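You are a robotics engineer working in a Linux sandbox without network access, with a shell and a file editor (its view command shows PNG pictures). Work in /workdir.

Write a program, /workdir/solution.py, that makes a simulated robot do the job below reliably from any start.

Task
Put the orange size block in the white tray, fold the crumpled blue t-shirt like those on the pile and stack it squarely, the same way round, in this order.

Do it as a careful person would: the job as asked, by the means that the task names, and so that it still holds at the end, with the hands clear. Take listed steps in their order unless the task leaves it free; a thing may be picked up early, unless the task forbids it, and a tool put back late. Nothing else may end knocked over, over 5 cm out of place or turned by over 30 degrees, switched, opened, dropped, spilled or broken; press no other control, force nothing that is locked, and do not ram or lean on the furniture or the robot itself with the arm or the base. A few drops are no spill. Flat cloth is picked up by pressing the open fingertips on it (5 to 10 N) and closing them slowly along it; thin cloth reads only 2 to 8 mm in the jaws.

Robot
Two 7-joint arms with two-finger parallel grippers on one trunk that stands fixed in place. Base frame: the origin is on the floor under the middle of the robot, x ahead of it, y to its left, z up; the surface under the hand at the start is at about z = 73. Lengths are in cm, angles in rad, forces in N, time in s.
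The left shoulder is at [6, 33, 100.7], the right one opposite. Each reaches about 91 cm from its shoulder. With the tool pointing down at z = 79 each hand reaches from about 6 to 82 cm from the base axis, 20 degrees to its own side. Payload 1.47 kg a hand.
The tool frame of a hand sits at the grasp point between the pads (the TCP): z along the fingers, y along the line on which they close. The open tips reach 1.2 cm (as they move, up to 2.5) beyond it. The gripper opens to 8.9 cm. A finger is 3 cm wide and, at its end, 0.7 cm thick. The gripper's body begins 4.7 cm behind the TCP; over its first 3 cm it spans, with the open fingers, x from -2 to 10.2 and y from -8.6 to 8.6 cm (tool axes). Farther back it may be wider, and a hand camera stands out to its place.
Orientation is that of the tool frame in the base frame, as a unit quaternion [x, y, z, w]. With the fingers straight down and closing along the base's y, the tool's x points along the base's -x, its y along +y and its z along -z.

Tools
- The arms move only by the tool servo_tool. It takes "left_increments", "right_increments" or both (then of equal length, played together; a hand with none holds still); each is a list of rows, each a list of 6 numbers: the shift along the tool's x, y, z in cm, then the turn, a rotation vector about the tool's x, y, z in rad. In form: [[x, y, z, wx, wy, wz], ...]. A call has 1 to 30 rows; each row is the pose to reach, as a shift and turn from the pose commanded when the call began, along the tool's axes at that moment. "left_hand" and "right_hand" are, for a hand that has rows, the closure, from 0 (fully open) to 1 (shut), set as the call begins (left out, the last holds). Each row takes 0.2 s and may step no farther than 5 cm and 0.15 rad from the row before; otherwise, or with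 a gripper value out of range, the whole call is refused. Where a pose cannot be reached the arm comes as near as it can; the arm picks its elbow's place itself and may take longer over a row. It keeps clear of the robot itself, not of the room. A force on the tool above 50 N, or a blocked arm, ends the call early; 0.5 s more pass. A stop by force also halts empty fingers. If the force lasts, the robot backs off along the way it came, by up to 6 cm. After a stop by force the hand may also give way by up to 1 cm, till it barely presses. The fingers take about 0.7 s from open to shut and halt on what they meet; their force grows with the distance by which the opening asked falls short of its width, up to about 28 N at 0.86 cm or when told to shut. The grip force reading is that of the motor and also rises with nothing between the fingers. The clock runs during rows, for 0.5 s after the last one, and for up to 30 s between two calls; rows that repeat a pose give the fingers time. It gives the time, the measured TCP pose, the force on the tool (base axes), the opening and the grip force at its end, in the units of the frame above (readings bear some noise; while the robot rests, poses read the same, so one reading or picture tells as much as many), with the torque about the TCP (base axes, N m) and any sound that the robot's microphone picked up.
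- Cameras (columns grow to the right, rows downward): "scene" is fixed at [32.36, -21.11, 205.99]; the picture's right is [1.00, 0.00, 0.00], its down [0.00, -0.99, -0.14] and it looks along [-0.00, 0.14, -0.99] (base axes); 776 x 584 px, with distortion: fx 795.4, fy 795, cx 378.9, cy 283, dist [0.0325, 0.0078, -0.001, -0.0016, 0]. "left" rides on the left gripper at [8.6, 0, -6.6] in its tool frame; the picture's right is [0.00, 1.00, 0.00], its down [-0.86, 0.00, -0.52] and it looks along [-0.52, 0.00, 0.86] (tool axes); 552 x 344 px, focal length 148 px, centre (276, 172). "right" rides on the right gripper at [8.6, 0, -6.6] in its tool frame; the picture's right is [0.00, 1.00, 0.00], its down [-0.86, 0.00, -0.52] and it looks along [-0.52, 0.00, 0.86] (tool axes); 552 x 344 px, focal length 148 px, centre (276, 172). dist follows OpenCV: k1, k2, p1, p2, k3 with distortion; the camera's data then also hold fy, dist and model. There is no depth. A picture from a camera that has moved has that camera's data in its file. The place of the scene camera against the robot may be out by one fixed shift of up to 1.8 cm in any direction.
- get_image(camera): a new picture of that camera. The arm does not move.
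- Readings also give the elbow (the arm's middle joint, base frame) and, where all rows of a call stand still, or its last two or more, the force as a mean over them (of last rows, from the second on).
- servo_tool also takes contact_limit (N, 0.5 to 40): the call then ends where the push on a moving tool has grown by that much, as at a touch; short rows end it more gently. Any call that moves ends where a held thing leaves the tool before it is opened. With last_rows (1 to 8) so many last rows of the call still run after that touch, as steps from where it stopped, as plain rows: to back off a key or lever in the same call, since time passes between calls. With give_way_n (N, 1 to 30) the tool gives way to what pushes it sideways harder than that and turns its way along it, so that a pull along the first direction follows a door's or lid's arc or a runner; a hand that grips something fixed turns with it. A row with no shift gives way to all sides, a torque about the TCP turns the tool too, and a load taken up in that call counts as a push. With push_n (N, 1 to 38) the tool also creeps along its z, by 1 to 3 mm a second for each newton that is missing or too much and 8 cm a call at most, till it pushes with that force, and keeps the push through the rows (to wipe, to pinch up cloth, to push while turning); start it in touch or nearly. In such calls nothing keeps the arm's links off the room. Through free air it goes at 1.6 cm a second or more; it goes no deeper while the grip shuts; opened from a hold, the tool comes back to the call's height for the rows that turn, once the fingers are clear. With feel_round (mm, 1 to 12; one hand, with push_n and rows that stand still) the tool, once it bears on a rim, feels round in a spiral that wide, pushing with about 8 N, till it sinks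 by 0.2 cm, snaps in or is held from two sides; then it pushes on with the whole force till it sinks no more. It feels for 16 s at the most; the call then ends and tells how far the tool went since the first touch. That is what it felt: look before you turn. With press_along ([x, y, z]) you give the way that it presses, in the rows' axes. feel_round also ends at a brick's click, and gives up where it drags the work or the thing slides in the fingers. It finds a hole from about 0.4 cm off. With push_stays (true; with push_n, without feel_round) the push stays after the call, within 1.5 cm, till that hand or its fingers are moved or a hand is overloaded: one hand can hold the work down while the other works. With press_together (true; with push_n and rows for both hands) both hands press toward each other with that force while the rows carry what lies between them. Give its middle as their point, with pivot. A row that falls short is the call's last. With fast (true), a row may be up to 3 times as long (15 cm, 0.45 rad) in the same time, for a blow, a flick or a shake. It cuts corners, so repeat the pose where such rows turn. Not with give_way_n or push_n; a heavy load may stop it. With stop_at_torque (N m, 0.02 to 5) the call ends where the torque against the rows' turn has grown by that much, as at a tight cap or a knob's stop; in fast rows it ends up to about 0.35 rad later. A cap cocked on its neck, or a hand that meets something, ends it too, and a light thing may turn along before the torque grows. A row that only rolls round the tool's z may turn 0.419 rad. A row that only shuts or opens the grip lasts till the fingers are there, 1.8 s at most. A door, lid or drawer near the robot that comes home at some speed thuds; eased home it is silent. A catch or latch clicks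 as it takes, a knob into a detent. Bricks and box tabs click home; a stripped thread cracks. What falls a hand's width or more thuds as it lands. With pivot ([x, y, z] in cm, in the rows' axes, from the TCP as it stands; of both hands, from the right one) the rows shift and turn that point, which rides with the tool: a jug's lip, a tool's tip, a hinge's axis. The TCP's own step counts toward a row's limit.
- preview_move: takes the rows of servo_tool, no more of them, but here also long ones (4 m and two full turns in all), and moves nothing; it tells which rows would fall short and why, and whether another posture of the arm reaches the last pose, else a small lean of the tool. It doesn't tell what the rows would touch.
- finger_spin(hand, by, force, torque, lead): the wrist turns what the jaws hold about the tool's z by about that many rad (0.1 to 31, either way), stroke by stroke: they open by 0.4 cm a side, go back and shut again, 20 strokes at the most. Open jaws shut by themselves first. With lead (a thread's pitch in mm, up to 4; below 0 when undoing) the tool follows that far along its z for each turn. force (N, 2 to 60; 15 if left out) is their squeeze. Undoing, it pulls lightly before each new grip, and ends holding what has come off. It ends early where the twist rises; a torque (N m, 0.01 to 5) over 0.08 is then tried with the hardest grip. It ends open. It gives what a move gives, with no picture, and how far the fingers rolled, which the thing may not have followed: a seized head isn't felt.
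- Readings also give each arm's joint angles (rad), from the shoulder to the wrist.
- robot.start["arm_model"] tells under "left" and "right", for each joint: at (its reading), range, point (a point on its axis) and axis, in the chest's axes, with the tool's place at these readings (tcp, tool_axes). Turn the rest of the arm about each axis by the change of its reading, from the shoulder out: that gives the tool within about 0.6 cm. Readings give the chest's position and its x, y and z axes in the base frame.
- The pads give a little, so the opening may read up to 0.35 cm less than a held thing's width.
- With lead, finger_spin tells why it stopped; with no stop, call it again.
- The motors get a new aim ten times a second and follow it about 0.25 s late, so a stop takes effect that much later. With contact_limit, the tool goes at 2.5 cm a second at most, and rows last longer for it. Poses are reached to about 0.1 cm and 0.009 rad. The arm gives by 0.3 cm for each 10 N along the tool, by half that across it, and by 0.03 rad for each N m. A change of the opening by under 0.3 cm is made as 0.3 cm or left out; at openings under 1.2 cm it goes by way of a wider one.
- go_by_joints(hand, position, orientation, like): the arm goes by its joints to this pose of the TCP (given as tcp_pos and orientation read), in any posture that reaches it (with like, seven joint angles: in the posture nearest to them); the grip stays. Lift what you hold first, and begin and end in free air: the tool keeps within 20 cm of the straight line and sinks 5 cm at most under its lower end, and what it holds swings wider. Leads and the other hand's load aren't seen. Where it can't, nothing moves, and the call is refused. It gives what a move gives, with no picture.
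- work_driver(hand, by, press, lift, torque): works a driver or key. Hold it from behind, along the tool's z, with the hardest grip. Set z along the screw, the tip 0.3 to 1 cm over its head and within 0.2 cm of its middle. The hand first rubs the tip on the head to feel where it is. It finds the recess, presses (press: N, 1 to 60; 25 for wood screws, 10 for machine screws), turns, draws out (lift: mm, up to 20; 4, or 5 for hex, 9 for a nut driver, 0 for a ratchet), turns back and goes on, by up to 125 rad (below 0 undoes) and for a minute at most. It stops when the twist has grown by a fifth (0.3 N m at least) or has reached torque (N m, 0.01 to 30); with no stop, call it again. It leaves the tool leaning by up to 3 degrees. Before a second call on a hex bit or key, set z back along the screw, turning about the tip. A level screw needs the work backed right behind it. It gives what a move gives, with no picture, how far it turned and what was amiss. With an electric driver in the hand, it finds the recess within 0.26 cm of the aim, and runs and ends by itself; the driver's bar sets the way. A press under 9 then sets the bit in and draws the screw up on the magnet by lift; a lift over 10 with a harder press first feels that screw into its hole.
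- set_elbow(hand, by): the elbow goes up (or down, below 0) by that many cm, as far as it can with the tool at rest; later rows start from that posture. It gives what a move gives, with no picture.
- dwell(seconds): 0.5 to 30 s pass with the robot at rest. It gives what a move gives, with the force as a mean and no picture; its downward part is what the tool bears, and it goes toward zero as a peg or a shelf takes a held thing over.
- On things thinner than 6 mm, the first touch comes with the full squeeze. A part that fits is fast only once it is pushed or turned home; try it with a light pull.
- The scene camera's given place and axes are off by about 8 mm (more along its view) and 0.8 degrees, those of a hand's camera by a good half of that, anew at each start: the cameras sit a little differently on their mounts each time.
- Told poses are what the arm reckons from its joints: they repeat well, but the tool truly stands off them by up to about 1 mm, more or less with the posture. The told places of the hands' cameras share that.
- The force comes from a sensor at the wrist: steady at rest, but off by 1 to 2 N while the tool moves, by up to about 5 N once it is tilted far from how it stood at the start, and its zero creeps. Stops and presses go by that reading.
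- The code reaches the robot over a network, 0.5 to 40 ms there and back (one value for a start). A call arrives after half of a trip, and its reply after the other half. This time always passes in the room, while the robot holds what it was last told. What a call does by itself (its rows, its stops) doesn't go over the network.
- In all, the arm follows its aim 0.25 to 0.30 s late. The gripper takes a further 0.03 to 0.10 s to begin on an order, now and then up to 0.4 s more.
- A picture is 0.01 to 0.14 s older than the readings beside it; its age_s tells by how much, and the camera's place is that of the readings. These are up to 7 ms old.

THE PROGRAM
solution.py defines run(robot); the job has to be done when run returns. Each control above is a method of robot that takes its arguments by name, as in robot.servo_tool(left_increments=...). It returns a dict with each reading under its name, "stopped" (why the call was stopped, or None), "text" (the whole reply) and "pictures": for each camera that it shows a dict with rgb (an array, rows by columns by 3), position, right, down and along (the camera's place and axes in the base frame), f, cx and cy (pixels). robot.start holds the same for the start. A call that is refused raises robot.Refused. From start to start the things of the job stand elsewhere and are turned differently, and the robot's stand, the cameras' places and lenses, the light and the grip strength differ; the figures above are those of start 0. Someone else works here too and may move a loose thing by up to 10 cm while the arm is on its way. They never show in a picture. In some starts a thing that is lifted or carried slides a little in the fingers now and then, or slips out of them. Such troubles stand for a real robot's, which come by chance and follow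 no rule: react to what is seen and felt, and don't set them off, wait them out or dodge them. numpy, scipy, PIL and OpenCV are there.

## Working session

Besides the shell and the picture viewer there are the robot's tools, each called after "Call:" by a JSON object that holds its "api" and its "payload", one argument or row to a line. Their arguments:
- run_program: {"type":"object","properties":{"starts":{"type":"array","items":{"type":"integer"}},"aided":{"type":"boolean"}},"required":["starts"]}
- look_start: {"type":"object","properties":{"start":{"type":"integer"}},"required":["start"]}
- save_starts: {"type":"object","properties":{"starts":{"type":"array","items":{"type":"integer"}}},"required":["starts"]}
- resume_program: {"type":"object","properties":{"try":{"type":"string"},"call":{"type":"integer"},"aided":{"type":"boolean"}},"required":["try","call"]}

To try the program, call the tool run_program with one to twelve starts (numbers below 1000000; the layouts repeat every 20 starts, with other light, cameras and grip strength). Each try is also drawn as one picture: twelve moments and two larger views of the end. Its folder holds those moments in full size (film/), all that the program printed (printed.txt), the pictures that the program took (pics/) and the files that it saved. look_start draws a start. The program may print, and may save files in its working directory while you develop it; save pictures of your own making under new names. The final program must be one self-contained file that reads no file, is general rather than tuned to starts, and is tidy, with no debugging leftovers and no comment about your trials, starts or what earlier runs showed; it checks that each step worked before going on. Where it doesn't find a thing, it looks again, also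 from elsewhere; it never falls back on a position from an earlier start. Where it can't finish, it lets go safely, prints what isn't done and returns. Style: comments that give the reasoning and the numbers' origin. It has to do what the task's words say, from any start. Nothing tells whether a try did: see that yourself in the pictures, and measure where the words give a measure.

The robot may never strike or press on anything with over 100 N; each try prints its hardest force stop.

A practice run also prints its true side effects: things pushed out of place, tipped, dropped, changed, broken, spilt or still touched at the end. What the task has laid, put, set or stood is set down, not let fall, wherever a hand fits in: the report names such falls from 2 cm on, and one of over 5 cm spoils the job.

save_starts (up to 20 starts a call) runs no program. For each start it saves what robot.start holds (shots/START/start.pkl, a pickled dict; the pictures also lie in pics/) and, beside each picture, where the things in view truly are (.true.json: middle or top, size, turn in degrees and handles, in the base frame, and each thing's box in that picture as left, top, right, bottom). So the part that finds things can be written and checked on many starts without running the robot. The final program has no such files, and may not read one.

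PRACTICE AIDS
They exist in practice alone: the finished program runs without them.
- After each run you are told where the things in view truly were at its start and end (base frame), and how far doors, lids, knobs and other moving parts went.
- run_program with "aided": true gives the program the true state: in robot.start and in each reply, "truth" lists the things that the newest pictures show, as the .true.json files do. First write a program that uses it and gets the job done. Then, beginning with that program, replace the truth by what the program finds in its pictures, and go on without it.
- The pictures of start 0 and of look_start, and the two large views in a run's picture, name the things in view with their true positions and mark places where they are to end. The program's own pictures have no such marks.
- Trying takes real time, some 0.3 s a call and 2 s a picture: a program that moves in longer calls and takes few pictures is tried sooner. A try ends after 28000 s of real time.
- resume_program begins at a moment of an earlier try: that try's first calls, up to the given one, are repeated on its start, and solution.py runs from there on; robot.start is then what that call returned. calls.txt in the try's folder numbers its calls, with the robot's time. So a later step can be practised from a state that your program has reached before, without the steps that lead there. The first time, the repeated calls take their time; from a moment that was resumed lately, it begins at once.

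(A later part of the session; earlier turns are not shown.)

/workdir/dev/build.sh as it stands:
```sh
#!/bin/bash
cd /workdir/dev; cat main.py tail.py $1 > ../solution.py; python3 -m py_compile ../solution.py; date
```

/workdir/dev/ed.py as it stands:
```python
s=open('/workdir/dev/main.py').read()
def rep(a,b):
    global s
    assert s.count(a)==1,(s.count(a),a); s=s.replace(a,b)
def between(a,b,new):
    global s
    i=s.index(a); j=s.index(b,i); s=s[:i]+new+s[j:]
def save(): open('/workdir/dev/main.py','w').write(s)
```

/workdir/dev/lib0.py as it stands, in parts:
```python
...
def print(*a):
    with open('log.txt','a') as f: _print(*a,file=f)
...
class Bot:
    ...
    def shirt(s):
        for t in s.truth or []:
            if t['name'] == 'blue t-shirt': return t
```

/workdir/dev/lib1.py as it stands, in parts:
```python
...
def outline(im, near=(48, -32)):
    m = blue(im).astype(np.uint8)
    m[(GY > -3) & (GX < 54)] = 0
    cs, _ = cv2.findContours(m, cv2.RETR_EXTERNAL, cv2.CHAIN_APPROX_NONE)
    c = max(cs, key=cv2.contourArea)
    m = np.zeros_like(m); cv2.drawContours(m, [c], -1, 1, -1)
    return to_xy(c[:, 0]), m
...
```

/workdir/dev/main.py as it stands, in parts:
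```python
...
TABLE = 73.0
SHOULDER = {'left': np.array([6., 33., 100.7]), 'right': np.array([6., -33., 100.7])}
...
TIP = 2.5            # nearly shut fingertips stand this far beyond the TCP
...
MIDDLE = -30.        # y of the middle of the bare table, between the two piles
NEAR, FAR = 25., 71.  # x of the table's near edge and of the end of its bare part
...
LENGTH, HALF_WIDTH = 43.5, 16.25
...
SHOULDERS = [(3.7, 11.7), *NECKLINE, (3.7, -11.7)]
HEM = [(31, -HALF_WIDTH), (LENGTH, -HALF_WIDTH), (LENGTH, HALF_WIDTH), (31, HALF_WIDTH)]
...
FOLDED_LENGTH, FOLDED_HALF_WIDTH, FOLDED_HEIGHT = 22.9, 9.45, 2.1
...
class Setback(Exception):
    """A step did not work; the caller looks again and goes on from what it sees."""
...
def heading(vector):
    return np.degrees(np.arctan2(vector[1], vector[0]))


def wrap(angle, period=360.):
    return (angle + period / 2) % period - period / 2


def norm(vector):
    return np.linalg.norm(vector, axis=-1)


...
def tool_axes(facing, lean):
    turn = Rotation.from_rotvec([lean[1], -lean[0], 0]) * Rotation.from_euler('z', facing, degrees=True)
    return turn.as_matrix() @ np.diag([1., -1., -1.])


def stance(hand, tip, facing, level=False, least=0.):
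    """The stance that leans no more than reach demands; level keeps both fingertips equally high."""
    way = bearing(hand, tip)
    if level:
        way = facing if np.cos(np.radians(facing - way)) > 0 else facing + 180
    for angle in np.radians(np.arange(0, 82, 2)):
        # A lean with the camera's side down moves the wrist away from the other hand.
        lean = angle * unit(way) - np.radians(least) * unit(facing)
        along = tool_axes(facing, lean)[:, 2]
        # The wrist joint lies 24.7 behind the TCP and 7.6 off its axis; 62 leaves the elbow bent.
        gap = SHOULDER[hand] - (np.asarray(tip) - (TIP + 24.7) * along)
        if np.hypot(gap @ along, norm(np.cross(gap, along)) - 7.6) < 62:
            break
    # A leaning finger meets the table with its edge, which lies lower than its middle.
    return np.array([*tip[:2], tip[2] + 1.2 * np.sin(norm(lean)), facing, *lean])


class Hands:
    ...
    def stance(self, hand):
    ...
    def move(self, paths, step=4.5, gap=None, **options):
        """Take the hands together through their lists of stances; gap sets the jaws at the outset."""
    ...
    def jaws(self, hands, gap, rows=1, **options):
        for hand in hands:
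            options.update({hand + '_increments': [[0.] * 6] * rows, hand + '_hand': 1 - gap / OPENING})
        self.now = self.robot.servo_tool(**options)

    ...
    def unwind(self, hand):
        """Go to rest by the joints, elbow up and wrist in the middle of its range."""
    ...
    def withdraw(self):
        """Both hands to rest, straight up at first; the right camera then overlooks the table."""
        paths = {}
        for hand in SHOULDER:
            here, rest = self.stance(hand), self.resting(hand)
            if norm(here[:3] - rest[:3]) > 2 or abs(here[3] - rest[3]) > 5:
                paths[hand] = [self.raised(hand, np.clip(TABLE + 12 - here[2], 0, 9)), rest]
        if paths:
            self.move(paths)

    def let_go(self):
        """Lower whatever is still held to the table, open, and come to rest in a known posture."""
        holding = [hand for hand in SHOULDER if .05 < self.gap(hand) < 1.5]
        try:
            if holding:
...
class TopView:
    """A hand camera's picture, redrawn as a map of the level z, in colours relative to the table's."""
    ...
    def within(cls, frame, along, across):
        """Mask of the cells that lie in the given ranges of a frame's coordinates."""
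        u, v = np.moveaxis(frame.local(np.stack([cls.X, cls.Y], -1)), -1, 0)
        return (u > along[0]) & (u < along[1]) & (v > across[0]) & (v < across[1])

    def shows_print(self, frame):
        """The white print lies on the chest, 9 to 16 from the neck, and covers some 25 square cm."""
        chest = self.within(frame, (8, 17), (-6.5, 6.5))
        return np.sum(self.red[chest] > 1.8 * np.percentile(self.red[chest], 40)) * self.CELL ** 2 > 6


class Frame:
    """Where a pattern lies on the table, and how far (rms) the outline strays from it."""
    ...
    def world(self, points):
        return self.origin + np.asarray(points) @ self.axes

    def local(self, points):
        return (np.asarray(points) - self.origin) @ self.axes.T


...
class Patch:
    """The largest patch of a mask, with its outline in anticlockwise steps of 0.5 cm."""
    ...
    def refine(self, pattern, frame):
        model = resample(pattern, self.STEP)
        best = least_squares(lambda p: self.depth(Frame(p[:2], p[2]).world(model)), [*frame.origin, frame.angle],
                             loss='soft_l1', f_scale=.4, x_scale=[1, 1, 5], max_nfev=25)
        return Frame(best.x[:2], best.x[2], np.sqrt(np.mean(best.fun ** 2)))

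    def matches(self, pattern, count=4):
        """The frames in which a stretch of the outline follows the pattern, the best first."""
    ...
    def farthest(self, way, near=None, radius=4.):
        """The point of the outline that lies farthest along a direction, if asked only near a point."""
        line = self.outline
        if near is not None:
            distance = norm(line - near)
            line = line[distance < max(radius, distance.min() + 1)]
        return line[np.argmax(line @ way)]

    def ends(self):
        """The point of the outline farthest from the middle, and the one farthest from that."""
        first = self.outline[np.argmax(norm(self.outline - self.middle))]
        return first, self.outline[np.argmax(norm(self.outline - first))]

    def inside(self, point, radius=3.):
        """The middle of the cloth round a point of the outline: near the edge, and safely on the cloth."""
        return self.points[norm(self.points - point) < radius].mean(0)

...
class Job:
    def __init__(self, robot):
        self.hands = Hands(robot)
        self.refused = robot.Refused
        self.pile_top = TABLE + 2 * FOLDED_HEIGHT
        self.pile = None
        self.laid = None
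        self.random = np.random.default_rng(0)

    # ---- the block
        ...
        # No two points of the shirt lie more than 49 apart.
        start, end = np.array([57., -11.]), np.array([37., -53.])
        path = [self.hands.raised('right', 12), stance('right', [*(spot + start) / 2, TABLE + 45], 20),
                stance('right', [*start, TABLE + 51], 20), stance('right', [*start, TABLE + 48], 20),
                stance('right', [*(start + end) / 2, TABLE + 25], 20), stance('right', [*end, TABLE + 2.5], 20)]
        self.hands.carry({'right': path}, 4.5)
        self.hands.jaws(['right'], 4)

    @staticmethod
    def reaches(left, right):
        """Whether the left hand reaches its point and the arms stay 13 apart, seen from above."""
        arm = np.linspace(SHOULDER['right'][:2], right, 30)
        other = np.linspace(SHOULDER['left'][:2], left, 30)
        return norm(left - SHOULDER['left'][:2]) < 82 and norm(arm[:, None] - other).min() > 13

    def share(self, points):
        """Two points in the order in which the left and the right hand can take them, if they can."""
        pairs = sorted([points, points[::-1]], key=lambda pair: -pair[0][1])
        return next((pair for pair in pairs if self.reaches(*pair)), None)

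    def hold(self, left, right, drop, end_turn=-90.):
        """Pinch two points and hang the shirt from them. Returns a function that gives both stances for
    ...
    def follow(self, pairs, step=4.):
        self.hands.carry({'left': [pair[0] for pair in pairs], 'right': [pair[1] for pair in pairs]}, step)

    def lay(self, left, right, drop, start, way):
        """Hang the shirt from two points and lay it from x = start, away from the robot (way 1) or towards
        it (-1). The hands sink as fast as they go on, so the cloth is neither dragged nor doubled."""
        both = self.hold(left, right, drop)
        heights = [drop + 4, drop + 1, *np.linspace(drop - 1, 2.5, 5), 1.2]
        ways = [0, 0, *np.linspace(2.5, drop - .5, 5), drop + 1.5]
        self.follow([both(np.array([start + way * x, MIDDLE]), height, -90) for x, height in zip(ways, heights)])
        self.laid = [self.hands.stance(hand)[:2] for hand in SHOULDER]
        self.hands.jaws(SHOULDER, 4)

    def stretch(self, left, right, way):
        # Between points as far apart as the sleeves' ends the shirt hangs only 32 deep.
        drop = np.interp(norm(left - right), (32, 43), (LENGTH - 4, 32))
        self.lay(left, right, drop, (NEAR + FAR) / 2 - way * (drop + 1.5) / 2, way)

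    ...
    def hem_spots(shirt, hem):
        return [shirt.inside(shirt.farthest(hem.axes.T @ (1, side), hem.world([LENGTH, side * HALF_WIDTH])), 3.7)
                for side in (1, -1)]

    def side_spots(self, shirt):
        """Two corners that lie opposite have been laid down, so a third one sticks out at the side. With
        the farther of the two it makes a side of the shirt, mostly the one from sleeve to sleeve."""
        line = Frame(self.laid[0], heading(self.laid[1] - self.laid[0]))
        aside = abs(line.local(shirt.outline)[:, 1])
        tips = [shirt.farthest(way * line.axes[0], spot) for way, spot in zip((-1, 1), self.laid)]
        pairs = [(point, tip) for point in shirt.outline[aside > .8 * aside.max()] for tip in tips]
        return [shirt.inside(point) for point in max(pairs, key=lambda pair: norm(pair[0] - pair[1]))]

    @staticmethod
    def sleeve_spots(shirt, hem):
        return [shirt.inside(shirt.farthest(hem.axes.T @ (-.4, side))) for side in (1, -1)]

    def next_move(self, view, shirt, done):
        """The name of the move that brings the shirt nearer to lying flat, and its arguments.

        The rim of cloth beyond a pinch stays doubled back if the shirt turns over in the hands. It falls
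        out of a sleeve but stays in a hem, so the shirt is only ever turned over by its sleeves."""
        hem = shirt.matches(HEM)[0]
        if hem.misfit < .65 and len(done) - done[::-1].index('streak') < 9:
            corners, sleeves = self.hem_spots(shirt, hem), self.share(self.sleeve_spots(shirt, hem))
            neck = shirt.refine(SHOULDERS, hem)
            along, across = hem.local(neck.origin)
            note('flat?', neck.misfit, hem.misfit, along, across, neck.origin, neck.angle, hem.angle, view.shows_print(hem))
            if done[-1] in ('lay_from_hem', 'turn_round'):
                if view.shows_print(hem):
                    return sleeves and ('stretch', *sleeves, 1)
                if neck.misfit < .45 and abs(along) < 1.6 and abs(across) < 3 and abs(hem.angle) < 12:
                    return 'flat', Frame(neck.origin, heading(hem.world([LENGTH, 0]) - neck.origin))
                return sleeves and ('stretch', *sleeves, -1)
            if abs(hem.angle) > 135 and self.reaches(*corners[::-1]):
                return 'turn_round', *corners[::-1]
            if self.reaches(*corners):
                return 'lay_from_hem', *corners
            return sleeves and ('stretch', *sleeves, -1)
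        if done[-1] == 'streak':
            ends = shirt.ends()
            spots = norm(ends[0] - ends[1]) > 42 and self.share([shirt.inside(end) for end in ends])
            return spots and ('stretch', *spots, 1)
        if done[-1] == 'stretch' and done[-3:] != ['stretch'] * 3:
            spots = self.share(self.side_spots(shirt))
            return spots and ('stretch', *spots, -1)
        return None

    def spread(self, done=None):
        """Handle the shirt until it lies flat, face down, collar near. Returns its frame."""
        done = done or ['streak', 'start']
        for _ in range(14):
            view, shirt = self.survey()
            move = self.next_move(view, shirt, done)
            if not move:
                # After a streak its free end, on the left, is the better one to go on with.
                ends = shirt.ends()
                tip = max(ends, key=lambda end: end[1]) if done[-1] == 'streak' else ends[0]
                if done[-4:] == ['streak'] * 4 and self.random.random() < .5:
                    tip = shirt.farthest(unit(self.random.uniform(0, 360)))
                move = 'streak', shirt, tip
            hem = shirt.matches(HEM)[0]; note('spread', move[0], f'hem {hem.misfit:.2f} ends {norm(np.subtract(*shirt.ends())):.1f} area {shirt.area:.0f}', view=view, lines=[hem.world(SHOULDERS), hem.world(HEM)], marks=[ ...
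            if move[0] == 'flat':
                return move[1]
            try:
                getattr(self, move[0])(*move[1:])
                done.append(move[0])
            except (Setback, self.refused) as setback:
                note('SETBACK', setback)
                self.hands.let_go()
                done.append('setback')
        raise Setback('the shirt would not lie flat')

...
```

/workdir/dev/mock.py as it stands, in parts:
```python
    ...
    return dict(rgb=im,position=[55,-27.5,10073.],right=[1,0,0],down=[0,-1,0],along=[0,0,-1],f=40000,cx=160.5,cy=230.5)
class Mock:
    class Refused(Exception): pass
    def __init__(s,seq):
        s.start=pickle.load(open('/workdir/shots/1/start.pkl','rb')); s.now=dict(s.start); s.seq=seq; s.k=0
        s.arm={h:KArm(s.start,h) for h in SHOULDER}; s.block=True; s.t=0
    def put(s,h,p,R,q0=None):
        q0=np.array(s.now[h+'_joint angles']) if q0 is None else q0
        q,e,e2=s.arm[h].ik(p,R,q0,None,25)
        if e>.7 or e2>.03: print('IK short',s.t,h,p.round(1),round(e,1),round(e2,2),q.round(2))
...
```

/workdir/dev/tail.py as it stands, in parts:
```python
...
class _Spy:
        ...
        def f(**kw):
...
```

```bash
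cd /workdir; cat > dev/off.py <<'E'
import glob,re,sys
exec(open('/workdir/dev/main.py').read())
def note(*a,**k): pass
def rawview(f):
    im=cv2.imread(f)[::-1,:,::-1].copy()
    p=dict(rgb=im,position=[10+170*.25,-75+220*.25,100073.],right=[1,0,0],down=[0,1,0],along=[0,0,-1],f=400000,cx=170.5,cy=220.5)
    return TopView(p,73.)
def entries(d):
    return re.findall(r'## (v\d+) t=\S+ call=(\S+) real=\S+ (.*)',open(d+'/log.txt').read())
def shirt_of(d,tag):
    v=rawview(f'{d}/raw_{tag}.png'); m=re.search(r'pile \[(.*?), (.*?)\] (\S+)',open(d+'/log.txt').read())
    pile=Frame([float(m[1]),float(m[2])],float(m[3])) if m else Frame([52.8,10],180)
    mask=v.within(pile,(-8,FOLDED_LENGTH+8),(-25,FOLDED_HALF_WIDTH+2.5))
    return v,Patch(v.cloth&~mask,'s',60)
E
cat > /tmp/t.py <<'E'
exec(open('/workdir/dev/off.py').read())
for d in sorted(glob.glob('/workdir/runs/01[569]_start*')):
    E=entries(d)
    for k,(tag,call,txt) in enumerate(E):
        if k and ('stretch' in E[k-1][2] or 'side' in E[k-1][2]) and 'spread' in txt:
            v,s=shirt_of(d,tag)
            print(d[-11:],tag,[(round(f.misfit,2),round(f.angle)) for f in s.matches(HEM,6) if f.misfit<1.5])
E
python3 /tmp/t.py
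```

```text
/015_start0 v04 [(np.float32(1.45), 6), (np.float32(1.45), 6)]
/015_start0 v06 []
/015_start0 v08 []
/015_start1 v04 []
/015_start1 v07 [(np.float32(1.34), -106)]
015_start10 v04 [(np.float32(1.26), -106)]
015_start10 v08 [(np.float32(1.35), 166), (np.float32(1.35), 166)]
/015_start2 v04 []
/015_start2 v07 [(np.float32(1.27), 13), (np.float32(1.27), 13)]
/015_start2 v09 [(np.float32(1.09), 144)]
/015_start3 v04 [(np.float32(0.18), 180), (np.float32(1.04), -2), (np.float32(1.04), -2), (np.float32(1.17), 91), (np.float32(1.41), -98)]
/015_start4 v03 [(np.float32(1.37), 168), (np.float32(1.37), 168)]
/015_start4 v05 [(np.float32(1.13), -111)]
/015_start5 v05 [(np.float32(1.15), -3), (np.float32(1.15), -3), (np.float32(1.22), -141)]
/015_start5 v07 []
/015_start5 v09 []
/015_start6 v06 [(np.float32(1.23), 116)]
/015_start6 v08 [(np.float32(1.45), -4), (np.float32(1.45), -4)]
/015_start7 v05 [(np.float32(1.13), -1)]
/015_start7 v07 [(np.float32(1.48), 177), (np.float32(1.48), 177)]
/015_start8 v09 [(np.float32(1.22), -160)]
/015_start9 v03 [(np.float32(1.41), 100)]
/016_start9 v07 [(np.float32(1.17), 160), (np.float32(1.2), 161), (np.float32(1.28), -23), (np.float32(1.28), -23)]
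/016_start9 v09 [(np.float32(1.28), -31)]
/016_start9 v11 [(np.float32(1.27), -32), (np.float32(1.27), -32)]
/016_start9 v13 []
/016_start9 v14 [(np.float32(0.29), 176), (np.float32(0.75), -90), (np.float32(0.98), 3), (np.float32(0.98), 2), (np.float32(1.32), 87)]
/019_start9 v02 [(np.float32(0.41), 178), (np.float32(0.91), -93), (np.float32(0.94), 88), (np.float32(1.11), -3), (np.float32(1.11), -4)]
/019_start9 v06 []
/019_start9 v07 [(np.float32(0.65), -5), (np.float32(0.83), 88), (np.float32(0.9), -90), (np.float32(0.97), 178), (np.float32(0.97), 178)]
/019_start9 v08 [(np.float32(1.33), 71)]
/019_start9 v10 []
/019_start9 v11 [(np.float32(1.01), 83), (np.float32(1.04), 179), (np.float32(1.04), 179), (np.float32(1.21), -94)]
/019_start9 v12 []
/019_start9 v14 []
/019_start9 v15 [(np.float32(0.3), -1), (np.float32(0.78), 86), (np.float32(1.07), -92), (np.float32(1.07), -92), (np.float32(1.3), 177), (np.float32(1.3), 177)]
```

```bash
cd /workdir; cat > /tmp/t.py <<'E'
exec(open('/workdir/dev/off.py').read())
for d in sorted(glob.glob('/workdir/runs/01[569]_start*')):
    E=entries(d)
    for k,(tag,call,txt) in enumerate(E):
        if k and ('stretch' in E[k-1][2] or 'side' in E[k-1][2]) and 'spread' in txt:
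            v,s=shirt_of(d,tag)
            e=s.ends()
            if abs(e[0][0]-e[1][0])>25: way=-1 if s.points[np.argmax(s.points[:,1]),0]>48 else 1
            else: way=-1 if (e[0][0]+e[1][0])/2>s.middle[0] else 1
            f=Frame([s.farthest([way,0])[0]-way*LENGTH,-30],90-90*way); r=s.refine(HEM,f)
            print(d[-11:],tag,way,round(float(r.misfit),2),round(wrap(r.angle-f.angle)),(r.world([LENGTH,0])-f.world([LENGTH,0])).round(1), round(s.area))
E
python3 /tmp/t.py
```

```text
/015_start0 v04 -1 1.76 -23 [4.  6.5] 771
/015_start0 v06 -1 1.77 -21 [3.6 6.2] 811
/015_start0 v08 -1 1.62 -19 [3.5 5.8] 833
/015_start1 v04 -1 1.96 -17 [2.7 5.6] 739
/015_start1 v07 -1 1.87 -26 [5.9 4.1] 814
015_start10 v04 -1 1.76 -24 [5.2 5.3] 948
015_start10 v08 1 1.54 -39 [-11.3 -10.1] 477
/015_start2 v04 -1 1.81 -14 [2.7 1.4] 865
/015_start2 v07 -1 1.79 -36 [7.9 6.5] 565
/015_start2 v09 -1 1.09 -36 [8.6 5.7] 679
/015_start3 v04 -1 0.18 0 [0.1 0.5] 1011
/015_start4 v03 -1 1.37 -12 [  3.6 -11.3] 525
/015_start4 v05 -1 1.83 -22 [4.8 5.4] 947
/015_start5 v05 -1 3.11 10 [11.3 -3.6] 729
/015_start5 v07 -1 1.72 21 [ 4.6 -4.1] 867
/015_start5 v09 -1 1.71 21 [ 4.5 -3.4] 867
/015_start6 v06 -1 1.51 27 [ 5.8 -8.9] 919
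/015_start6 v08 -1 1.52 7 [ 2.2 -1.3] 774
/015_start7 v05 -1 1.52 -22 [5.5 3.8] 548
/015_start7 v07 1 1.7 -21 [-4.3 -3.7] 568
/015_start8 v09 -1 1.22 20 [ 4.8 -5.1] 713
/015_start9 v03 -1 1.75 16 [ 3.4 -4.1] 1020
/016_start9 v07 -1 4.82 -27 [15.9 -4.1] 456
/016_start9 v09 1 4.75 -21 [-20.2   0.4] 479
/016_start9 v11 -1 4.76 -33 [21.2 -2.1] 492
/016_start9 v13 -1 1.73 -13 [2.9 3.1] 904
/016_start9 v14 -1 0.29 -4 [1.  0.2] 1030
/019_start9 v02 -1 0.41 -2 [0.3 1. ] 1019
/019_start9 v06 -1 1.56 15 [ 3.  -5.6] 857
/019_start9 v07 1 0.65 -5 [-1.  -1.6] 1074
/019_start9 v08 1 1.72 -19 [-4.7 -4.5] 963
/019_start9 v10 -1 1.68 -21 [5.3 7.7] 804
/019_start9 v11 1 1.54 6 [-1.  -0.4] 1055
/019_start9 v12 1 1.67 24 [-5.8  8.2] 808
/019_start9 v14 -1 1.79 -16 [3.8 2.3] 872
/019_start9 v15 1 0.3 -1 [-0.3 -0.5] 1126
```

```bash
cd /workdir; cat > /tmp/p.py <<'E'
exec(open('/workdir/dev/ed.py').read())
rep("""        if paths:
            self.move(paths)
""","""        if paths:
            self.move(paths)
        # Left to itself an elbow drifts inwards from move to move, until the arms are in each other's way.
        for hand in paths:
            if abs(self.now[hand + '_joint angles'][2]) > .85:
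                self.unwind(hand)
""")
rep("""        for hand in SHOULDER:
            self.unwind(hand)

    def look""","""        for hand in SHOULDER:
            self.unwind(hand)

    def look""")
rep("stay 13 apart","stay 11 apart"); rep(".min() > 13",".min() > 11")
rep("""        self.laid = [self.hands.stance(hand)[:2] for hand in SHOULDER]
        self.hands.jaws(SHOULDER, 4)
""","""        self.hands.jaws(SHOULDER, 4)
        return np.array([start + way * ways[-1], MIDDLE])
""")
between("    def stretch(self","    @staticmethod\n    def hem_spots",'''    # Each of the next three notes where the hands let go, headed the way in which the hem is to be expected.

    def stretch(self, left, right, way):
        # Between points as far apart as the sleeves' ends the shirt hangs only 32 deep.
        drop = np.interp(norm(left - right), (32, 43), (LENGTH - 4, 32))
        self.laid = Frame(self.lay(left, right, drop, (NEAR + FAR) / 2 - way * (drop + 1.5) / 2, way), 90 + 90 * way)

    def lay_from_hem(self, left, right):
        self.laid = Frame(self.lay(left, right, LENGTH - 2, NEAR, 1), 0)

    def quarter_turn(self, left, right):
        """Half of the way of a near hem to the far side. The hands cannot cross, so they put it down on the
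        left, along x, where either hand reaches either corner and they can change places."""
        both = self.hold(left, right, LENGTH - 2, end_turn=-180)
        edge = min(self.pile.world([along, FOLDED_HALF_WIDTH])[1] for along in (0, FOLDED_LENGTH)) - 7
        way = [(-27, 42), (-30, 30), (-30, 17), (edge - 5, 5), (edge, 1.2)]
        self.follow([both(np.array([44, y]), height, -180) for y, height in way])
        self.hands.jaws(SHOULDER, 4)
        self.laid = Frame([44, edge], 90)

    def find_hem(self, shirt):
        """The shirt's frame as its hem gives it. Where one is expected, a corner may be tucked under."""
        if self.laid and shirt.area > 780:
            beyond = self.laid.local(shirt.outline)[:, 0].max()
            hem = shirt.refine(HEM, Frame(self.laid.world([beyond - LENGTH, 0]), self.laid.angle))
            if hem.misfit < 1.7 and abs(wrap(hem.angle - self.laid.angle)) < 10:
                return hem
        hem = shirt.matches(HEM)[0]
        return hem if hem.misfit < .6 else None

''')
between("    def side_spots","    @staticmethod\n    def sleeve_spots",'''    def side_spots(self, shirt):
        """Two corners that lie opposite have been laid down, so a third one sticks out at the side. With
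        the farther of the two it makes a side of the shirt, mostly the one from sleeve to sleeve."""
        aside = self.laid.local(shirt.outline)[:, 0]
        tips = [shirt.farthest(self.laid.axes.T @ (-.7, side)) for side in (1, -1)]
        pairs = [(point, tip) for point in shirt.outline[aside > .8 * aside.max()] for tip in tips]
        return [shirt.inside(point) for point in max(pairs, key=lambda pair: norm(pair[0] - pair[1]))]

    @staticmethod
    def flat_frame(shirt, hem):
        """The shirt's frame if the hem is whole, the neck lies where it belongs and both sleeves are out."""
        neck = shirt.refine(SHOULDERS, hem)
        along, across = hem.local(neck.origin)
        frame = Frame(neck.origin, heading(hem.world([LENGTH, 0]) - neck.origin))
        sideways = frame.local(shirt.outline)[:, 1]
        note('flat?', neck.misfit, hem.misfit, along, across, neck.origin, neck.angle, hem.angle, sideways.max(), sideways.min())
        if neck.misfit < .45 and hem.misfit < .6 and abs(along) < 1.6 and abs(across) < 3 \\
                and min(sideways.max(), -sideways.min()) > HALF_WIDTH + 2:
            return frame
        return None

''')
between("        hem = shirt.matches(HEM)[0]\n        if hem.misfit < .65","        if done[-1] == 'streak':\n            ends",'''        hem = self.find_hem(shirt)
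        if hem and 'streak' in done[-9:]:
            corners, sleeves = self.hem_spots(shirt, hem), self.share(self.sleeve_spots(shirt, hem))
            if done[-1] == 'lay_from_hem':
                if view.shows_print(hem):
                    return sleeves and ('stretch', *sleeves, 1)
                flat = self.flat_frame(shirt, hem)
                if flat:
                    return 'flat', flat
            elif abs(hem.angle) > 135 and self.reaches(*corners[::-1]):
                return 'quarter_turn', *corners[::-1]
            elif self.reaches(*corners):
                return 'lay_from_hem', *corners
            return sleeves and ('stretch', *sleeves, -1)
''')
rep("hem = shirt.matches(HEM)[0]; note('spread'","hem = self.find_hem(shirt) or shirt.matches(HEM)[0]; note('spread'")
rep("""            try:
                getattr(self, move[0])""","""            self.laid = None
            try:
                getattr(self, move[0])""")
rep("for _ in range(14):","for _ in range(13):")
save()
E
python3 /tmp/p.py; sed -i "s/seq=\[old.*/seq=[raw(*a) for a in [('015_start9',1),('019_start9',5),('019_start9',6),('019_start9',7),('019_start9',1),('019_start9',2),('019_start9',3)]]+[old('009_start1\/o1.png',1)]+[old('009_start1\/o2.png',1),old('009_start1\/o2.png',1),old('012_start1\/o1.png',1),old('012_start1\/o1.png',1),old('012_start1\/o2.png',1),old('014_start1\/o1.png',1)]/" dev/mock.py; sed -i "s/^class Mock:/def raw(d,k):\n    return dict(rgb=cv2.imread(f'\/workdir\/runs\/{d}\/raw_v{k:02d}.png')[::-1,:,::-1].copy(),position=[52.5,-20,100073.],right=[1,0,0],down=[0,1,0],along=[0,0,-1],f=400000,cx=170.5,cy=220.5)\nclass Mock:/" dev/mock.py; python3 dev/mock.py 2>&1 | cut -c1-200 | tail -30; bash dev/build.sh
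```

```text
## v08 t=172 call=98 real=10 spread flat hem 0.43 ends 50.9 area 1396
## v09 t=172 call=99 real=10 hem corner 1 [25.2, -29.5] [43.7, 15.9]
## v10 t=188 call=109 real=10 sleeve 1 [24.3, -30.7] 16.40
## v11 t=202 call=119 real=11 hem corner -1 [24.3, -30.7] [43.0, -16.5]
## v12 t=219 call=129 real=11 sleeve -1 [24.3, -30.8] 7.47
## v13 t=231 call=140 real=12 strip [24.3, -30.8] [[14.30, 19.20, 19.90, 17.40, 14.70, 14.50, 14.20, 14.00], [8.80, 9.30, 9.60, 10.30, 10.50, 10.50, 10.30, 10.20]]
## v14 t=251 call=151 real=13 pile [50.2, 6.9] 178.00 0.64
## v15 t=254 call=153 real=13 packet 44.44 [10.25, 8.75]
## v16 t=280 call=166 real=14 pile [49.8, 7.0] 178.21 1.12
END t=283 real=14
camera low 253.59999999999974 left [ 66.77388004 -15.27417529  71.25675893]
camera low 253.59999999999974 left [ 66.77388004 -15.27417529  66.75675893]
camera low 258.09999999999974 left [ 66.77388004 -15.27417529  66.75675893]
camera low 258.09999999999974 left [ 66.77388004 -15.27417529  66.75675893]
camera low 258.09999999999974 left [ 66.77388004 -15.27417529  66.75675893]
camera low 259.19999999999976 left [ 66.77388004 -15.27417529  66.75675893]
camera low 259.19999999999976 left [ 66.77388004 -15.27417529  66.75675893]
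camera low 259.19999999999976 left [ 66.77388004 -15.27417529  66.75675893]
camera low 260.2999999999998 left [ 66.77388004 -15.27417529  66.75675893]
camera low 260.2999999999998 left [ 66.77388004 -15.27417529  66.75675893]
camera low 260.2999999999998 left [ 66.77388004 -15.27417529  66.75675893]
camera low 261.3999999999998 left [ 66.77388004 -15.27417529  66.75675893]
camera low 261.3999999999998 left [ 66.77388004 -15.27417529  66.75675893]
camera low 261.3999999999998 left [ 66.77388004 -15.27417529  66.75675893]
camera low 262.49999999999983 left [ 66.77388004 -15.27417529  66.75675893]
camera low 262.49999999999983 left [ 66.77388004 -15.27417529  66.75675893]
camera low 263.3999999999998 left [ 66.47187256 -14.06436801  68.11829073]
camera low 263.3999999999998 left [ 66.12877161 -12.99948478  69.62414932]
camera low 263.3999999999998 left [ 65.74275331 -12.0970598   71.25335698]
camera low 263.3999999999998 left [ 65.31271306 -11.37179922  72.98283383]
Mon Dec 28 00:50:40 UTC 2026
```

```bash
cd /workdir; cat > /tmp/p.py <<'E'
exec(open('/workdir/dev/ed.py').read())
rep("""        if np.hypot(gap @ along, norm(np.cross(gap, along)) - 7.6) < 62:
            break
""","""        if np.hypot(gap @ along, norm(np.cross(gap, along)) - 7.6) < 62:
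            break
    # The lowest corner of the gripper's body must stay above the table.
    if tip[2] + (tool_axes(facing, lean) @ [10.2, 0, -4.7 - TIP])[2] < TABLE + 1.5:
        raise Setback(f'the {hand} hand cannot reach there')
""")
save()
E
python3 /tmp/p.py; python3 dev/mock.py 2>&1 | cut -c1-200 | head -40; bash dev/build.sh
```

```text
##  t=8 call=8 real=1 tray [60.5, 9.8] [60.5, 9.8] 92.00
## v00 t=22 call=18 real=2 pile [50.2, 6.9] 178.00 0.64
## v01 t=24 call=20 real=2 spread streak hem 3.61 ends 24.2 area 309
## v02 t=44 call=31 real=2 spread stretch hem 1.32 ends 49.0 area 563
## v03 t=64 call=42 real=4 spread stretch hem 1.56 ends 49.4 area 857
## v04 t=86 call=53 real=5 spread lay_from_hem hem 0.65 ends 49.4 area 1074
## v05 t=107 call=64 real=6 spread stretch hem 0.16 ends 50.2 area 1416
## v06 t=127 call=76 real=7 spread quarter_turn hem 0.41 ends 48.2 area 1019
## v07 t=150 call=87 real=9 spread lay_from_hem hem 0.27 ends 44.6 area 846
##  t=172 call=98 real=10 flat? 0.19 0.43 -0.01 0.08 [25.2, -29.5] 1.18 -0.02 19.78 -20.21
## v08 t=172 call=98 real=10 spread flat hem 0.43 ends 50.9 area 1396
## v09 t=172 call=99 real=10 hem corner 1 [25.2, -29.5] [43.7, 15.9]
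## v10 t=188 call=109 real=10 sleeve 1 [24.3, -30.7] 16.40
## v11 t=202 call=119 real=11 hem corner -1 [24.3, -30.7] [43.0, -16.5]
## v12 t=219 call=129 real=11 sleeve -1 [24.3, -30.8] 7.47
## v13 t=231 call=140 real=12 strip [24.3, -30.8] [[14.30, 19.20, 19.90, 17.40, 14.70, 14.50, 14.20, 14.00], [8.80, 9.30, 9.60, 10.30, 10.50, 10.50, 10.30, 10.20]]
## v14 t=251 call=151 real=13 pile [50.2, 6.9] 178.00 0.64
## v15 t=254 call=153 real=13 packet 44.44 [10.25, 8.75]
END t=254 real=13
Not done: the shirt is not stacked: the left hand cannot reach there
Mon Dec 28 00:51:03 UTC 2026
```

Call:
{"api": "run_program", "payload": {
  "starts": [0,1,2,3,4,5,6,7,8,9,10,12],
  "aided": true
}}

```text
start 0: the program ran to its end; ended at 317 s after 126 calls; force stops 1, the hardest at 50 N; side effects: none; picture: runs/020_start0/film.png
truly, at the start (base frame, cm): orange size block middle [35.3, 10.0, 78.6], turned -87.0 degrees; team tee tray top [60.3, 10.2, 73.4], turned -90.0 degrees; blue t-shirt middle [48.0, -34.2, 76.2], its own corners (two of the hem, then the upper outer ends) [[47.1, -38.5, 73.1], [45.2, -33.6, 73.2], [46.8, -22.9, 73.1], [53.5, -38.0, 73.1]], the middle of its top edge [48.3, -30.7, 77.3], 20% lying open; folded blue t-shirt middle [39.9, 10.4, 76.1], turned -90.0 degrees; folded blue t-shirt middle [39.8, 9.5, 74.0], turned -93.0 degrees; white tray middle [60.3, 10.2, 74.1], turned -90.0 degrees
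truly, at the end (base frame, cm): orange size block middle [60.0, 10.5, 74.8], turned -88.0 degrees; team tee tray top [60.3, 10.2, 73.4], turned -90.0 degrees; blue t-shirt middle [51.6, -29.6, 73.9], its own corners (two of the hem, then the upper outer ends) [[68.8, -26.1, 75.6], [70.9, -34.0, 75.5], [40.2, -33.7, 73.4], [39.3, -17.7, 73.7]], the middle of its top edge [32.4, -29.6, 73.2], 55% lying open; folded blue t-shirt middle [39.9, 10.4, 76.1], turned -90.0 degrees; folded blue t-shirt middle [39.8, 9.5, 74.0], turned -93.0 degrees; white tray middle [60.3, 10.2, 74.1], turned -90.0 degrees
Not done: the shirt is not stacked: stopped in row 17 (left hand): the force on the tool passed its limit at 50 N (the readings are from after the stop); the commanded pose is now the measured one

start 1: the program ran to its end; ended at 313 s after 137 calls; force stops 0; side effects: none; picture: runs/020_start1/film.png
truly, at the start (base frame, cm): orange size block middle [34.5, 7.4, 78.6], turned -88.0 degrees; team tee tray top [60.3, 10.2, 73.4], turned -90.0 degrees; blue t-shirt middle [47.5, -31.4, 76.2], its own corners (two of the hem, then the upper outer ends) [[48.5, -27.1, 73.1], [50.4, -32.0, 73.2], [48.7, -42.7, 73.1], [42.1, -27.6, 73.1]], the middle of its top edge [47.3, -34.9, 77.3], 19% lying open; folded blue t-shirt middle [39.1, 7.7, 76.1], turned -91.0 degrees; folded blue t-shirt middle [39.0, 6.7, 74.0], turned -94.0 degrees; white tray middle [60.3, 10.2, 74.1], turned -90.0 degrees
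truly, at the end (base frame, cm): orange size block middle [60.5, 9.9, 74.8], turned -88.0 degrees; team tee tray top [60.3, 10.2, 73.4], turned -90.0 degrees; blue t-shirt middle [49.6, -31.7, 74.8], its own corners (two of the hem, then the upper outer ends) [[51.6, -16.6, 73.2], [48.1, -34.5, 73.4], [37.8, -54.2, 74.2], [54.2, -13.0, 73.1]], the middle of its top edge [41.9, -30.4, 73.5], 33% lying open; folded blue t-shirt middle [39.1, 7.7, 76.1], turned -91.0 degrees; folded blue t-shirt middle [39.0, 6.7, 74.0], turned -94.0 degrees; white tray middle [60.3, 10.2, 74.1], turned -90.0 degrees
Not done: the shirt is not stacked: the shirt would not lie flat

start 2: the program ran to its end; ended at 316 s after 135 calls; force stops 0; side effects: none; picture: runs/020_start2/film.png
truly, at the start (base frame, cm): orange size block middle [35.0, 6.7, 78.6], turned -81.0 degrees; team tee tray top [60.3, 10.2, 73.4], turned -90.0 degrees; blue t-shirt middle [48.1, -34.2, 76.2], its own corners (two of the hem, then the upper outer ends) [[47.1, -38.5, 73.1], [45.2, -33.6, 73.2], [46.9, -22.9, 73.1], [53.5, -38.0, 73.1]], the middle of its top edge [48.3, -30.7, 77.3], 20% lying open; folded blue t-shirt middle [39.5, 7.6, 76.1], turned -83.0 degrees; folded blue t-shirt middle [39.7, 7.2, 74.0], turned -86.0 degrees; white tray middle [60.3, 10.2, 74.1], turned -90.0 degrees; green shorts middle [81.9, -21.3, 76.5], its own corners (two of the hem, then the upper outer ends) [[77.1, -20.0, 73.1], [77.7, -31.8, 73.1], [88.7, -32.9, 73.5], [90.9, -18.1, 73.2]], the middle of its top edge [84.1, -28.7, 73.1], 17% lying open; notepad middle [42.3, -72.8, 77.1], turned -95.0 degrees
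truly, at the end (base frame, cm): orange size block middle [60.5, 9.5, 74.8], turned -88.0 degrees; team tee tray top [60.3, 10.2, 73.4], turned -90.0 degrees; blue t-shirt middle [41.9, -30.9, 73.5], its own corners (two of the hem, then the upper outer ends) [[63.1, -15.3, 73.7], [63.7, -47.4, 73.3], [32.6, -49.8, 73.1], [32.5, -12.0, 73.1]], the middle of its top edge [24.3, -31.2, 73.2], 90% lying open; folded blue t-shirt middle [39.5, 7.6, 76.1], turned -83.0 degrees; folded blue t-shirt middle [39.7, 7.2, 74.0], turned -86.0 degrees; white tray middle [60.3, 10.2, 74.1], turned -90.0 degrees
Not done: the shirt is not stacked: the shirt would not lie flat

start 3: the program ran to its end; ended at 347 s after 139 calls; force stops 1, the hardest at 50 N; side effects: none; picture: runs/020_start3/film.png
truly, at the start (base frame, cm): orange size block middle [34.9, 8.4, 78.6], turned -90.0 degrees; team tee tray top [60.3, 10.2, 73.4], turned -90.0 degrees; blue t-shirt middle [47.7, -33.7, 76.2], its own corners (two of the hem, then the upper outer ends) [[56.2, -32.3, 73.2], [48.5, -34.2, 73.1], [42.9, -23.9, 73.1], [53.4, -41.1, 73.1]], the middle of its top edge [38.7, -31.0, 73.2], 20% lying open; folded blue t-shirt middle [39.5, 8.6, 76.1], turned -93.0 degrees; folded blue t-shirt middle [39.3, 7.5, 74.0], turned -95.0 degrees; white tray middle [60.3, 10.2, 74.1], turned -90.0 degrees
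truly, at the end (base frame, cm): orange size block middle [60.7, 9.8, 74.8], turned -88.0 degrees; team tee tray top [60.3, 10.2, 73.4], turned -90.0 degrees; blue t-shirt middle [55.3, -29.4, 73.6], its own corners (two of the hem, then the upper outer ends) [[33.5, -44.9, 73.2], [34.0, -13.0, 73.4], [64.2, -10.8, 75.0], [62.7, -49.0, 75.0]], the middle of its top edge [60.9, -30.0, 73.6], 80% lying open; folded blue t-shirt middle [39.5, 8.6, 76.1], turned -93.0 degrees; folded blue t-shirt middle [39.3, 7.5, 74.0], turned -95.0 degrees; white tray middle [60.3, 10.2, 74.1], turned -90.0 degrees
Not done: the shirt is not stacked: the shirt would not lie flat

start 4: the program ran to its end; ended at 338 s after 169 calls; force stops 1, the hardest at 50 N; side effects: none; picture: runs/020_start4/film.png
truly, at the start (base frame, cm): orange size block middle [35.4, 9.0, 78.6], turned -88.0 degrees; team tee tray top [60.3, 10.2, 73.4], turned -90.0 degrees; blue t-shirt middle [47.5, -31.4, 76.2], its own corners (two of the hem, then the upper outer ends) [[48.5, -27.1, 73.1], [50.4, -32.0, 73.2], [48.7, -42.7, 73.1], [42.1, -27.6, 73.1]], the middle of its top edge [47.3, -34.9, 77.3], 19% lying open; folded blue t-shirt middle [40.0, 9.3, 76.1], turned -91.0 degrees; folded blue t-shirt middle [39.9, 8.4, 74.0], turned -93.0 degrees; white tray middle [60.3, 10.2, 74.1], turned -90.0 degrees
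truly, at the end (base frame, cm): orange size block middle [60.8, 10.8, 74.8], turned -88.0 degrees; team tee tray top [60.3, 10.2, 73.4], turned -90.0 degrees; blue t-shirt middle [42.0, -26.3, 74.4], its own corners (two of the hem, then the upper outer ends) [[32.2, -25.1, 73.7], [36.4, -33.7, 74.3], [41.3, -33.7, 74.0], [37.9, -19.2, 75.0]], the middle of its top edge [30.0, -27.6, 73.2], 28% lying open; folded blue t-shirt middle [40.0, 9.3, 76.1], turned -91.0 degrees; folded blue t-shirt middle [39.9, 8.4, 74.0], turned -93.0 degrees; white tray middle [60.3, 10.2, 74.1], turned -90.0 degrees
Not done: the shirt is not stacked: the left hand holds no cloth

start 5: the program ran to its end; ended at 350 s after 140 calls; force stops 0; side effects: none; picture: runs/020_start5/film.png
truly, at the start (base frame, cm): orange size block middle [35.5, 7.0, 78.6], turned -90.0 degrees; team tee tray top [60.3, 10.2, 73.4], turned -90.0 degrees; blue t-shirt middle [48.0, -34.2, 76.2], its own corners (two of the hem, then the upper outer ends) [[47.1, -38.5, 73.1], [45.2, -33.6, 73.2], [46.8, -22.9, 73.1], [53.5, -38.0, 73.1]], the middle of its top edge [48.3, -30.7, 77.3], 20% lying open; folded blue t-shirt middle [40.1, 7.1, 76.1], turned -93.0 degrees; folded blue t-shirt middle [39.9, 6.0, 74.0], turned -96.0 degrees; white tray middle [60.3, 10.2, 74.1], turned -90.0 degrees; notepad middle [42.3, -72.8, 77.1], turned -95.0 degrees; folded green shorts middle [42.5, -77.4, 75.4], turned -89.0 degrees; folded green shorts middle [40.7, -78.9, 73.8], turned -91.0 degrees
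truly, at the end (base frame, cm): orange size block middle [60.4, 10.2, 74.8], turned -92.0 degrees; team tee tray top [60.3, 10.2, 73.4], turned -90.0 degrees; blue t-shirt middle [49.2, -29.9, 73.5], its own corners (two of the hem, then the upper outer ends) [[70.5, -16.2, 74.2], [68.2, -45.3, 73.1], [40.1, -50.0, 73.1], [42.0, -13.0, 73.1]], the middle of its top edge [29.5, -30.0, 73.2], 90% lying open; folded blue t-shirt middle [40.1, 7.1, 76.1], turned -93.0 degrees; folded blue t-shirt middle [39.9, 6.0, 74.0], turned -96.0 degrees; white tray middle [60.3, 10.2, 74.1], turned -90.0 degrees
Not done: the shirt is not stacked: the shirt would not lie flat

start 6: the program ran to its end; ended at 391 s after 160 calls; force stops 0; side effects: none; picture: runs/020_start6/film.png
truly, at the start (base frame, cm): orange size block middle [34.6, 7.4, 78.6], turned -85.0 degrees; team tee tray top [60.3, 10.2, 73.4], turned -90.0 degrees; blue t-shirt middle [47.7, -33.7, 76.2], its own corners (two of the hem, then the upper outer ends) [[56.2, -32.3, 73.2], [48.5, -34.2, 73.1], [42.9, -23.9, 73.1], [53.4, -41.1, 73.1]], the middle of its top edge [38.7, -31.0, 73.2], 20% lying open; folded blue t-shirt middle [39.2, 8.0, 76.1], turned -88.0 degrees; folded blue t-shirt middle [39.2, 7.2, 74.0], turned -91.0 degrees; white tray middle [60.3, 10.2, 74.1], turned -90.0 degrees
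truly, at the end (base frame, cm): orange size block middle [60.5, 10.7, 74.8], turned -88.0 degrees; team tee tray top [60.3, 10.2, 73.4], turned -90.0 degrees; blue t-shirt middle [36.6, 8.1, 78.7], its own corners (two of the hem, then the upper outer ends) [[46.0, 13.2, 77.3], [39.3, 0.9, 77.3], [39.8, -2.6, 76.1], [42.7, 18.2, 77.1]], the middle of its top edge [48.8, 9.0, 77.4], 30% lying open; folded blue t-shirt middle [39.2, 8.0, 76.1], turned -88.0 degrees; folded blue t-shirt middle [39.2, 7.2, 74.0], turned -91.0 degrees; white tray middle [60.3, 10.2, 74.1], turned -90.0 degrees

start 7: the program ran to its end; ended at 350 s after 137 calls; force stops 0; side effects: none; picture: runs/020_start7/film.png
truly, at the start (base frame, cm): orange size block middle [35.6, 9.5, 78.6], turned -90.0 degrees; team tee tray top [60.3, 10.2, 73.4], turned -90.0 degrees; blue t-shirt middle [47.5, -31.4, 76.2], its own corners (two of the hem, then the upper outer ends) [[48.5, -27.1, 73.1], [50.4, -32.0, 73.2], [48.7, -42.7, 73.1], [42.1, -27.6, 73.1]], the middle of its top edge [47.3, -34.9, 77.3], 19% lying open; folded blue t-shirt middle [40.2, 9.7, 76.1], turned -92.0 degrees; folded blue t-shirt middle [40.1, 8.6, 74.0], turned -95.0 degrees; white tray middle [60.3, 10.2, 74.1], turned -90.0 degrees
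truly, at the end (base frame, cm): orange size block middle [60.5, 9.5, 74.8], turned -88.0 degrees; team tee tray top [60.3, 10.2, 73.4], turned -90.0 degrees; blue t-shirt middle [42.4, -30.4, 73.9], its own corners (two of the hem, then the upper outer ends) [[63.8, -15.4, 73.5], [62.4, -47.2, 73.2], [31.4, -49.4, 73.6], [29.2, -6.9, 73.9]], the middle of its top edge [31.1, -30.2, 73.2], 76% lying open; folded blue t-shirt middle [40.2, 9.7, 76.1], turned -92.0 degrees; folded blue t-shirt middle [40.1, 8.6, 74.0], turned -95.0 degrees; white tray middle [60.3, 10.2, 74.1], turned -90.0 degrees
Not done: the shirt is not stacked: the shirt would not lie flat

start 8: the program ran to its end; ended at 278 s after 121 calls; force stops 0; side effects: none; picture: runs/020_start8/film.png
truly, at the start (base frame, cm): orange size block middle [35.9, 5.5, 78.6], turned -83.0 degrees; team tee tray top [60.3, 10.2, 73.4], turned -90.0 degrees; blue t-shirt middle [48.1, -34.2, 76.2], its own corners (two of the hem, then the upper outer ends) [[47.1, -38.5, 73.1], [45.2, -33.6, 73.2], [46.9, -22.9, 73.1], [53.5, -38.0, 73.1]], the middle of its top edge [48.3, -30.7, 77.3], 20% lying open; folded blue t-shirt middle [40.5, 6.3, 76.1], turned -85.0 degrees; folded blue t-shirt middle [40.7, 5.7, 74.0], turned -88.0 degrees; white tray middle [60.3, 10.2, 74.1], turned -90.0 degrees
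truly, at the end (base frame, cm): orange size block middle [61.4, 9.1, 74.8], turned -92.0 degrees; team tee tray top [60.6, 10.2, 73.4], turned -90.0 degrees; blue t-shirt middle [37.4, 6.0, 78.5], its own corners (two of the hem, then the upper outer ends) [[45.4, 14.2, 77.3], [41.8, 1.0, 77.6], [41.5, -2.0, 77.7], [40.2, 18.8, 73.3]], the middle of its top edge [50.8, 2.9, 77.3], 33% lying open; folded blue t-shirt middle [40.5, 6.3, 76.1], turned -85.0 degrees; folded blue t-shirt middle [40.7, 5.7, 74.0], turned -88.0 degrees; white tray middle [60.6, 10.2, 74.1], turned -90.0 degrees

start 9: the program ran to its end; ended at 359 s after 153 calls; force stops 0; side effects: none; picture: runs/020_start9/film.png
truly, at the start (base frame, cm): orange size block middle [35.9, 9.2, 78.6], turned -85.0 degrees; team tee tray top [60.3, 10.2, 73.4], turned -90.0 degrees; blue t-shirt middle [47.7, -33.7, 76.2], its own corners (two of the hem, then the upper outer ends) [[56.2, -32.3, 73.2], [48.5, -34.2, 73.1], [42.9, -23.9, 73.1], [53.4, -41.1, 73.1]], the middle of its top edge [38.7, -31.0, 73.2], 20% lying open; folded blue t-shirt middle [40.6, 9.8, 76.1], turned -88.0 degrees; folded blue t-shirt middle [40.5, 9.0, 74.0], turned -90.0 degrees; white tray middle [60.3, 10.2, 74.1], turned -90.0 degrees
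truly, at the end (base frame, cm): orange size block middle [59.0, 10.9, 74.8], turned -92.0 degrees; team tee tray top [60.0, 10.2, 73.4], turned -90.0 degrees; blue t-shirt middle [40.2, 8.4, 78.1], its own corners (two of the hem, then the upper outer ends) [[50.1, 11.7, 77.9], [42.2, 1.3, 77.3], [42.9, -0.4, 75.2], [45.1, 21.8, 73.9]], the middle of its top edge [52.8, 3.8, 76.2], 36% lying open; folded blue t-shirt middle [40.6, 9.8, 76.1], turned -88.0 degrees; folded blue t-shirt middle [40.5, 9.0, 74.0], turned -90.0 degrees; white tray middle [60.0, 10.2, 74.1], turned -90.0 degrees

start 10: the program ran to its end; ended at 344 s after 138 calls; force stops 0; side effects: none; picture: runs/020_start10/film.png
truly, at the start (base frame, cm): orange size block middle [35.1, 8.7, 78.6], turned -84.0 degrees; team tee tray top [60.3, 10.2, 73.4], turned -90.0 degrees; blue t-shirt middle [47.5, -31.4, 76.2], its own corners (two of the hem, then the upper outer ends) [[48.5, -27.1, 73.1], [50.4, -32.0, 73.2], [48.7, -42.7, 73.1], [42.1, -27.6, 73.1]], the middle of its top edge [47.3, -34.9, 77.3], 19% lying open; folded blue t-shirt middle [39.7, 9.3, 76.1], turned -87.0 degrees; folded blue t-shirt middle [39.8, 8.6, 74.0], turned -90.0 degrees; white tray middle [60.3, 10.2, 74.1], turned -90.0 degrees
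truly, at the end (base frame, cm): orange size block middle [60.5, 9.5, 74.8], turned -92.0 degrees; team tee tray top [60.3, 10.2, 73.4], turned -90.0 degrees; blue t-shirt middle [56.0, -29.9, 73.8], its own corners (two of the hem, then the upper outer ends) [[43.9, -32.3, 73.2], [64.0, -51.0, 73.7], [40.4, -43.1, 73.1], [66.4, -6.8, 73.1]], the middle of its top edge [45.9, -18.5, 73.2], 57% lying open; folded blue t-shirt middle [39.7, 9.3, 76.1], turned -87.0 degrees; folded blue t-shirt middle [39.8, 8.6, 74.0], turned -90.0 degrees; white tray middle [60.3, 10.2, 74.1], turned -90.0 degrees
Not done: the shirt is not stacked: the shirt would not lie flat

start 12: the program ran to its end; ended at 247 s after 110 calls; force stops 0; side effects: none; picture: runs/020_start12/film.png
truly, at the start (base frame, cm): orange size block middle [35.4, 9.1, 78.6], turned -89.0 degrees; team tee tray top [60.3, 10.2, 73.4], turned -90.0 degrees; blue t-shirt middle [47.9, -31.9, 76.2], its own corners (two of the hem, then the upper outer ends) [[39.4, -33.4, 73.2], [47.1, -31.5, 73.1], [52.7, -41.7, 73.1], [42.2, -24.5, 73.1]], the middle of its top edge [56.9, -34.7, 73.2], 21% lying open; folded blue t-shirt middle [40.1, 9.4, 76.1], turned -92.0 degrees; folded blue t-shirt middle [39.9, 8.3, 74.0], turned -94.0 degrees; white tray middle [60.3, 10.2, 74.1], turned -90.0 degrees
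truly, at the end (base frame, cm): orange size block middle [60.2, 10.0, 74.8], turned -88.0 degrees; team tee tray top [60.3, 10.2, 73.4], turned -90.0 degrees; blue t-shirt middle [52.1, -28.2, 74.1], its own corners (two of the hem, then the upper outer ends) [[69.2, -25.9, 75.1], [71.5, -33.9, 76.2], [42.0, -33.9, 74.6], [42.7, -17.5, 74.2]], the middle of its top edge [32.8, -28.3, 73.2], 50% lying open; folded blue t-shirt middle [39.8, 9.9, 76.1], turned -90.0 degrees; folded blue t-shirt middle [39.9, 8.4, 74.0], turned -94.0 degrees; white tray middle [60.3, 10.2, 74.1], turned -90.0 degrees
Not done: the shirt is not stacked: stopped in row 17 (left hand): the arm was blocked; the commanded pose is now the measured one
```

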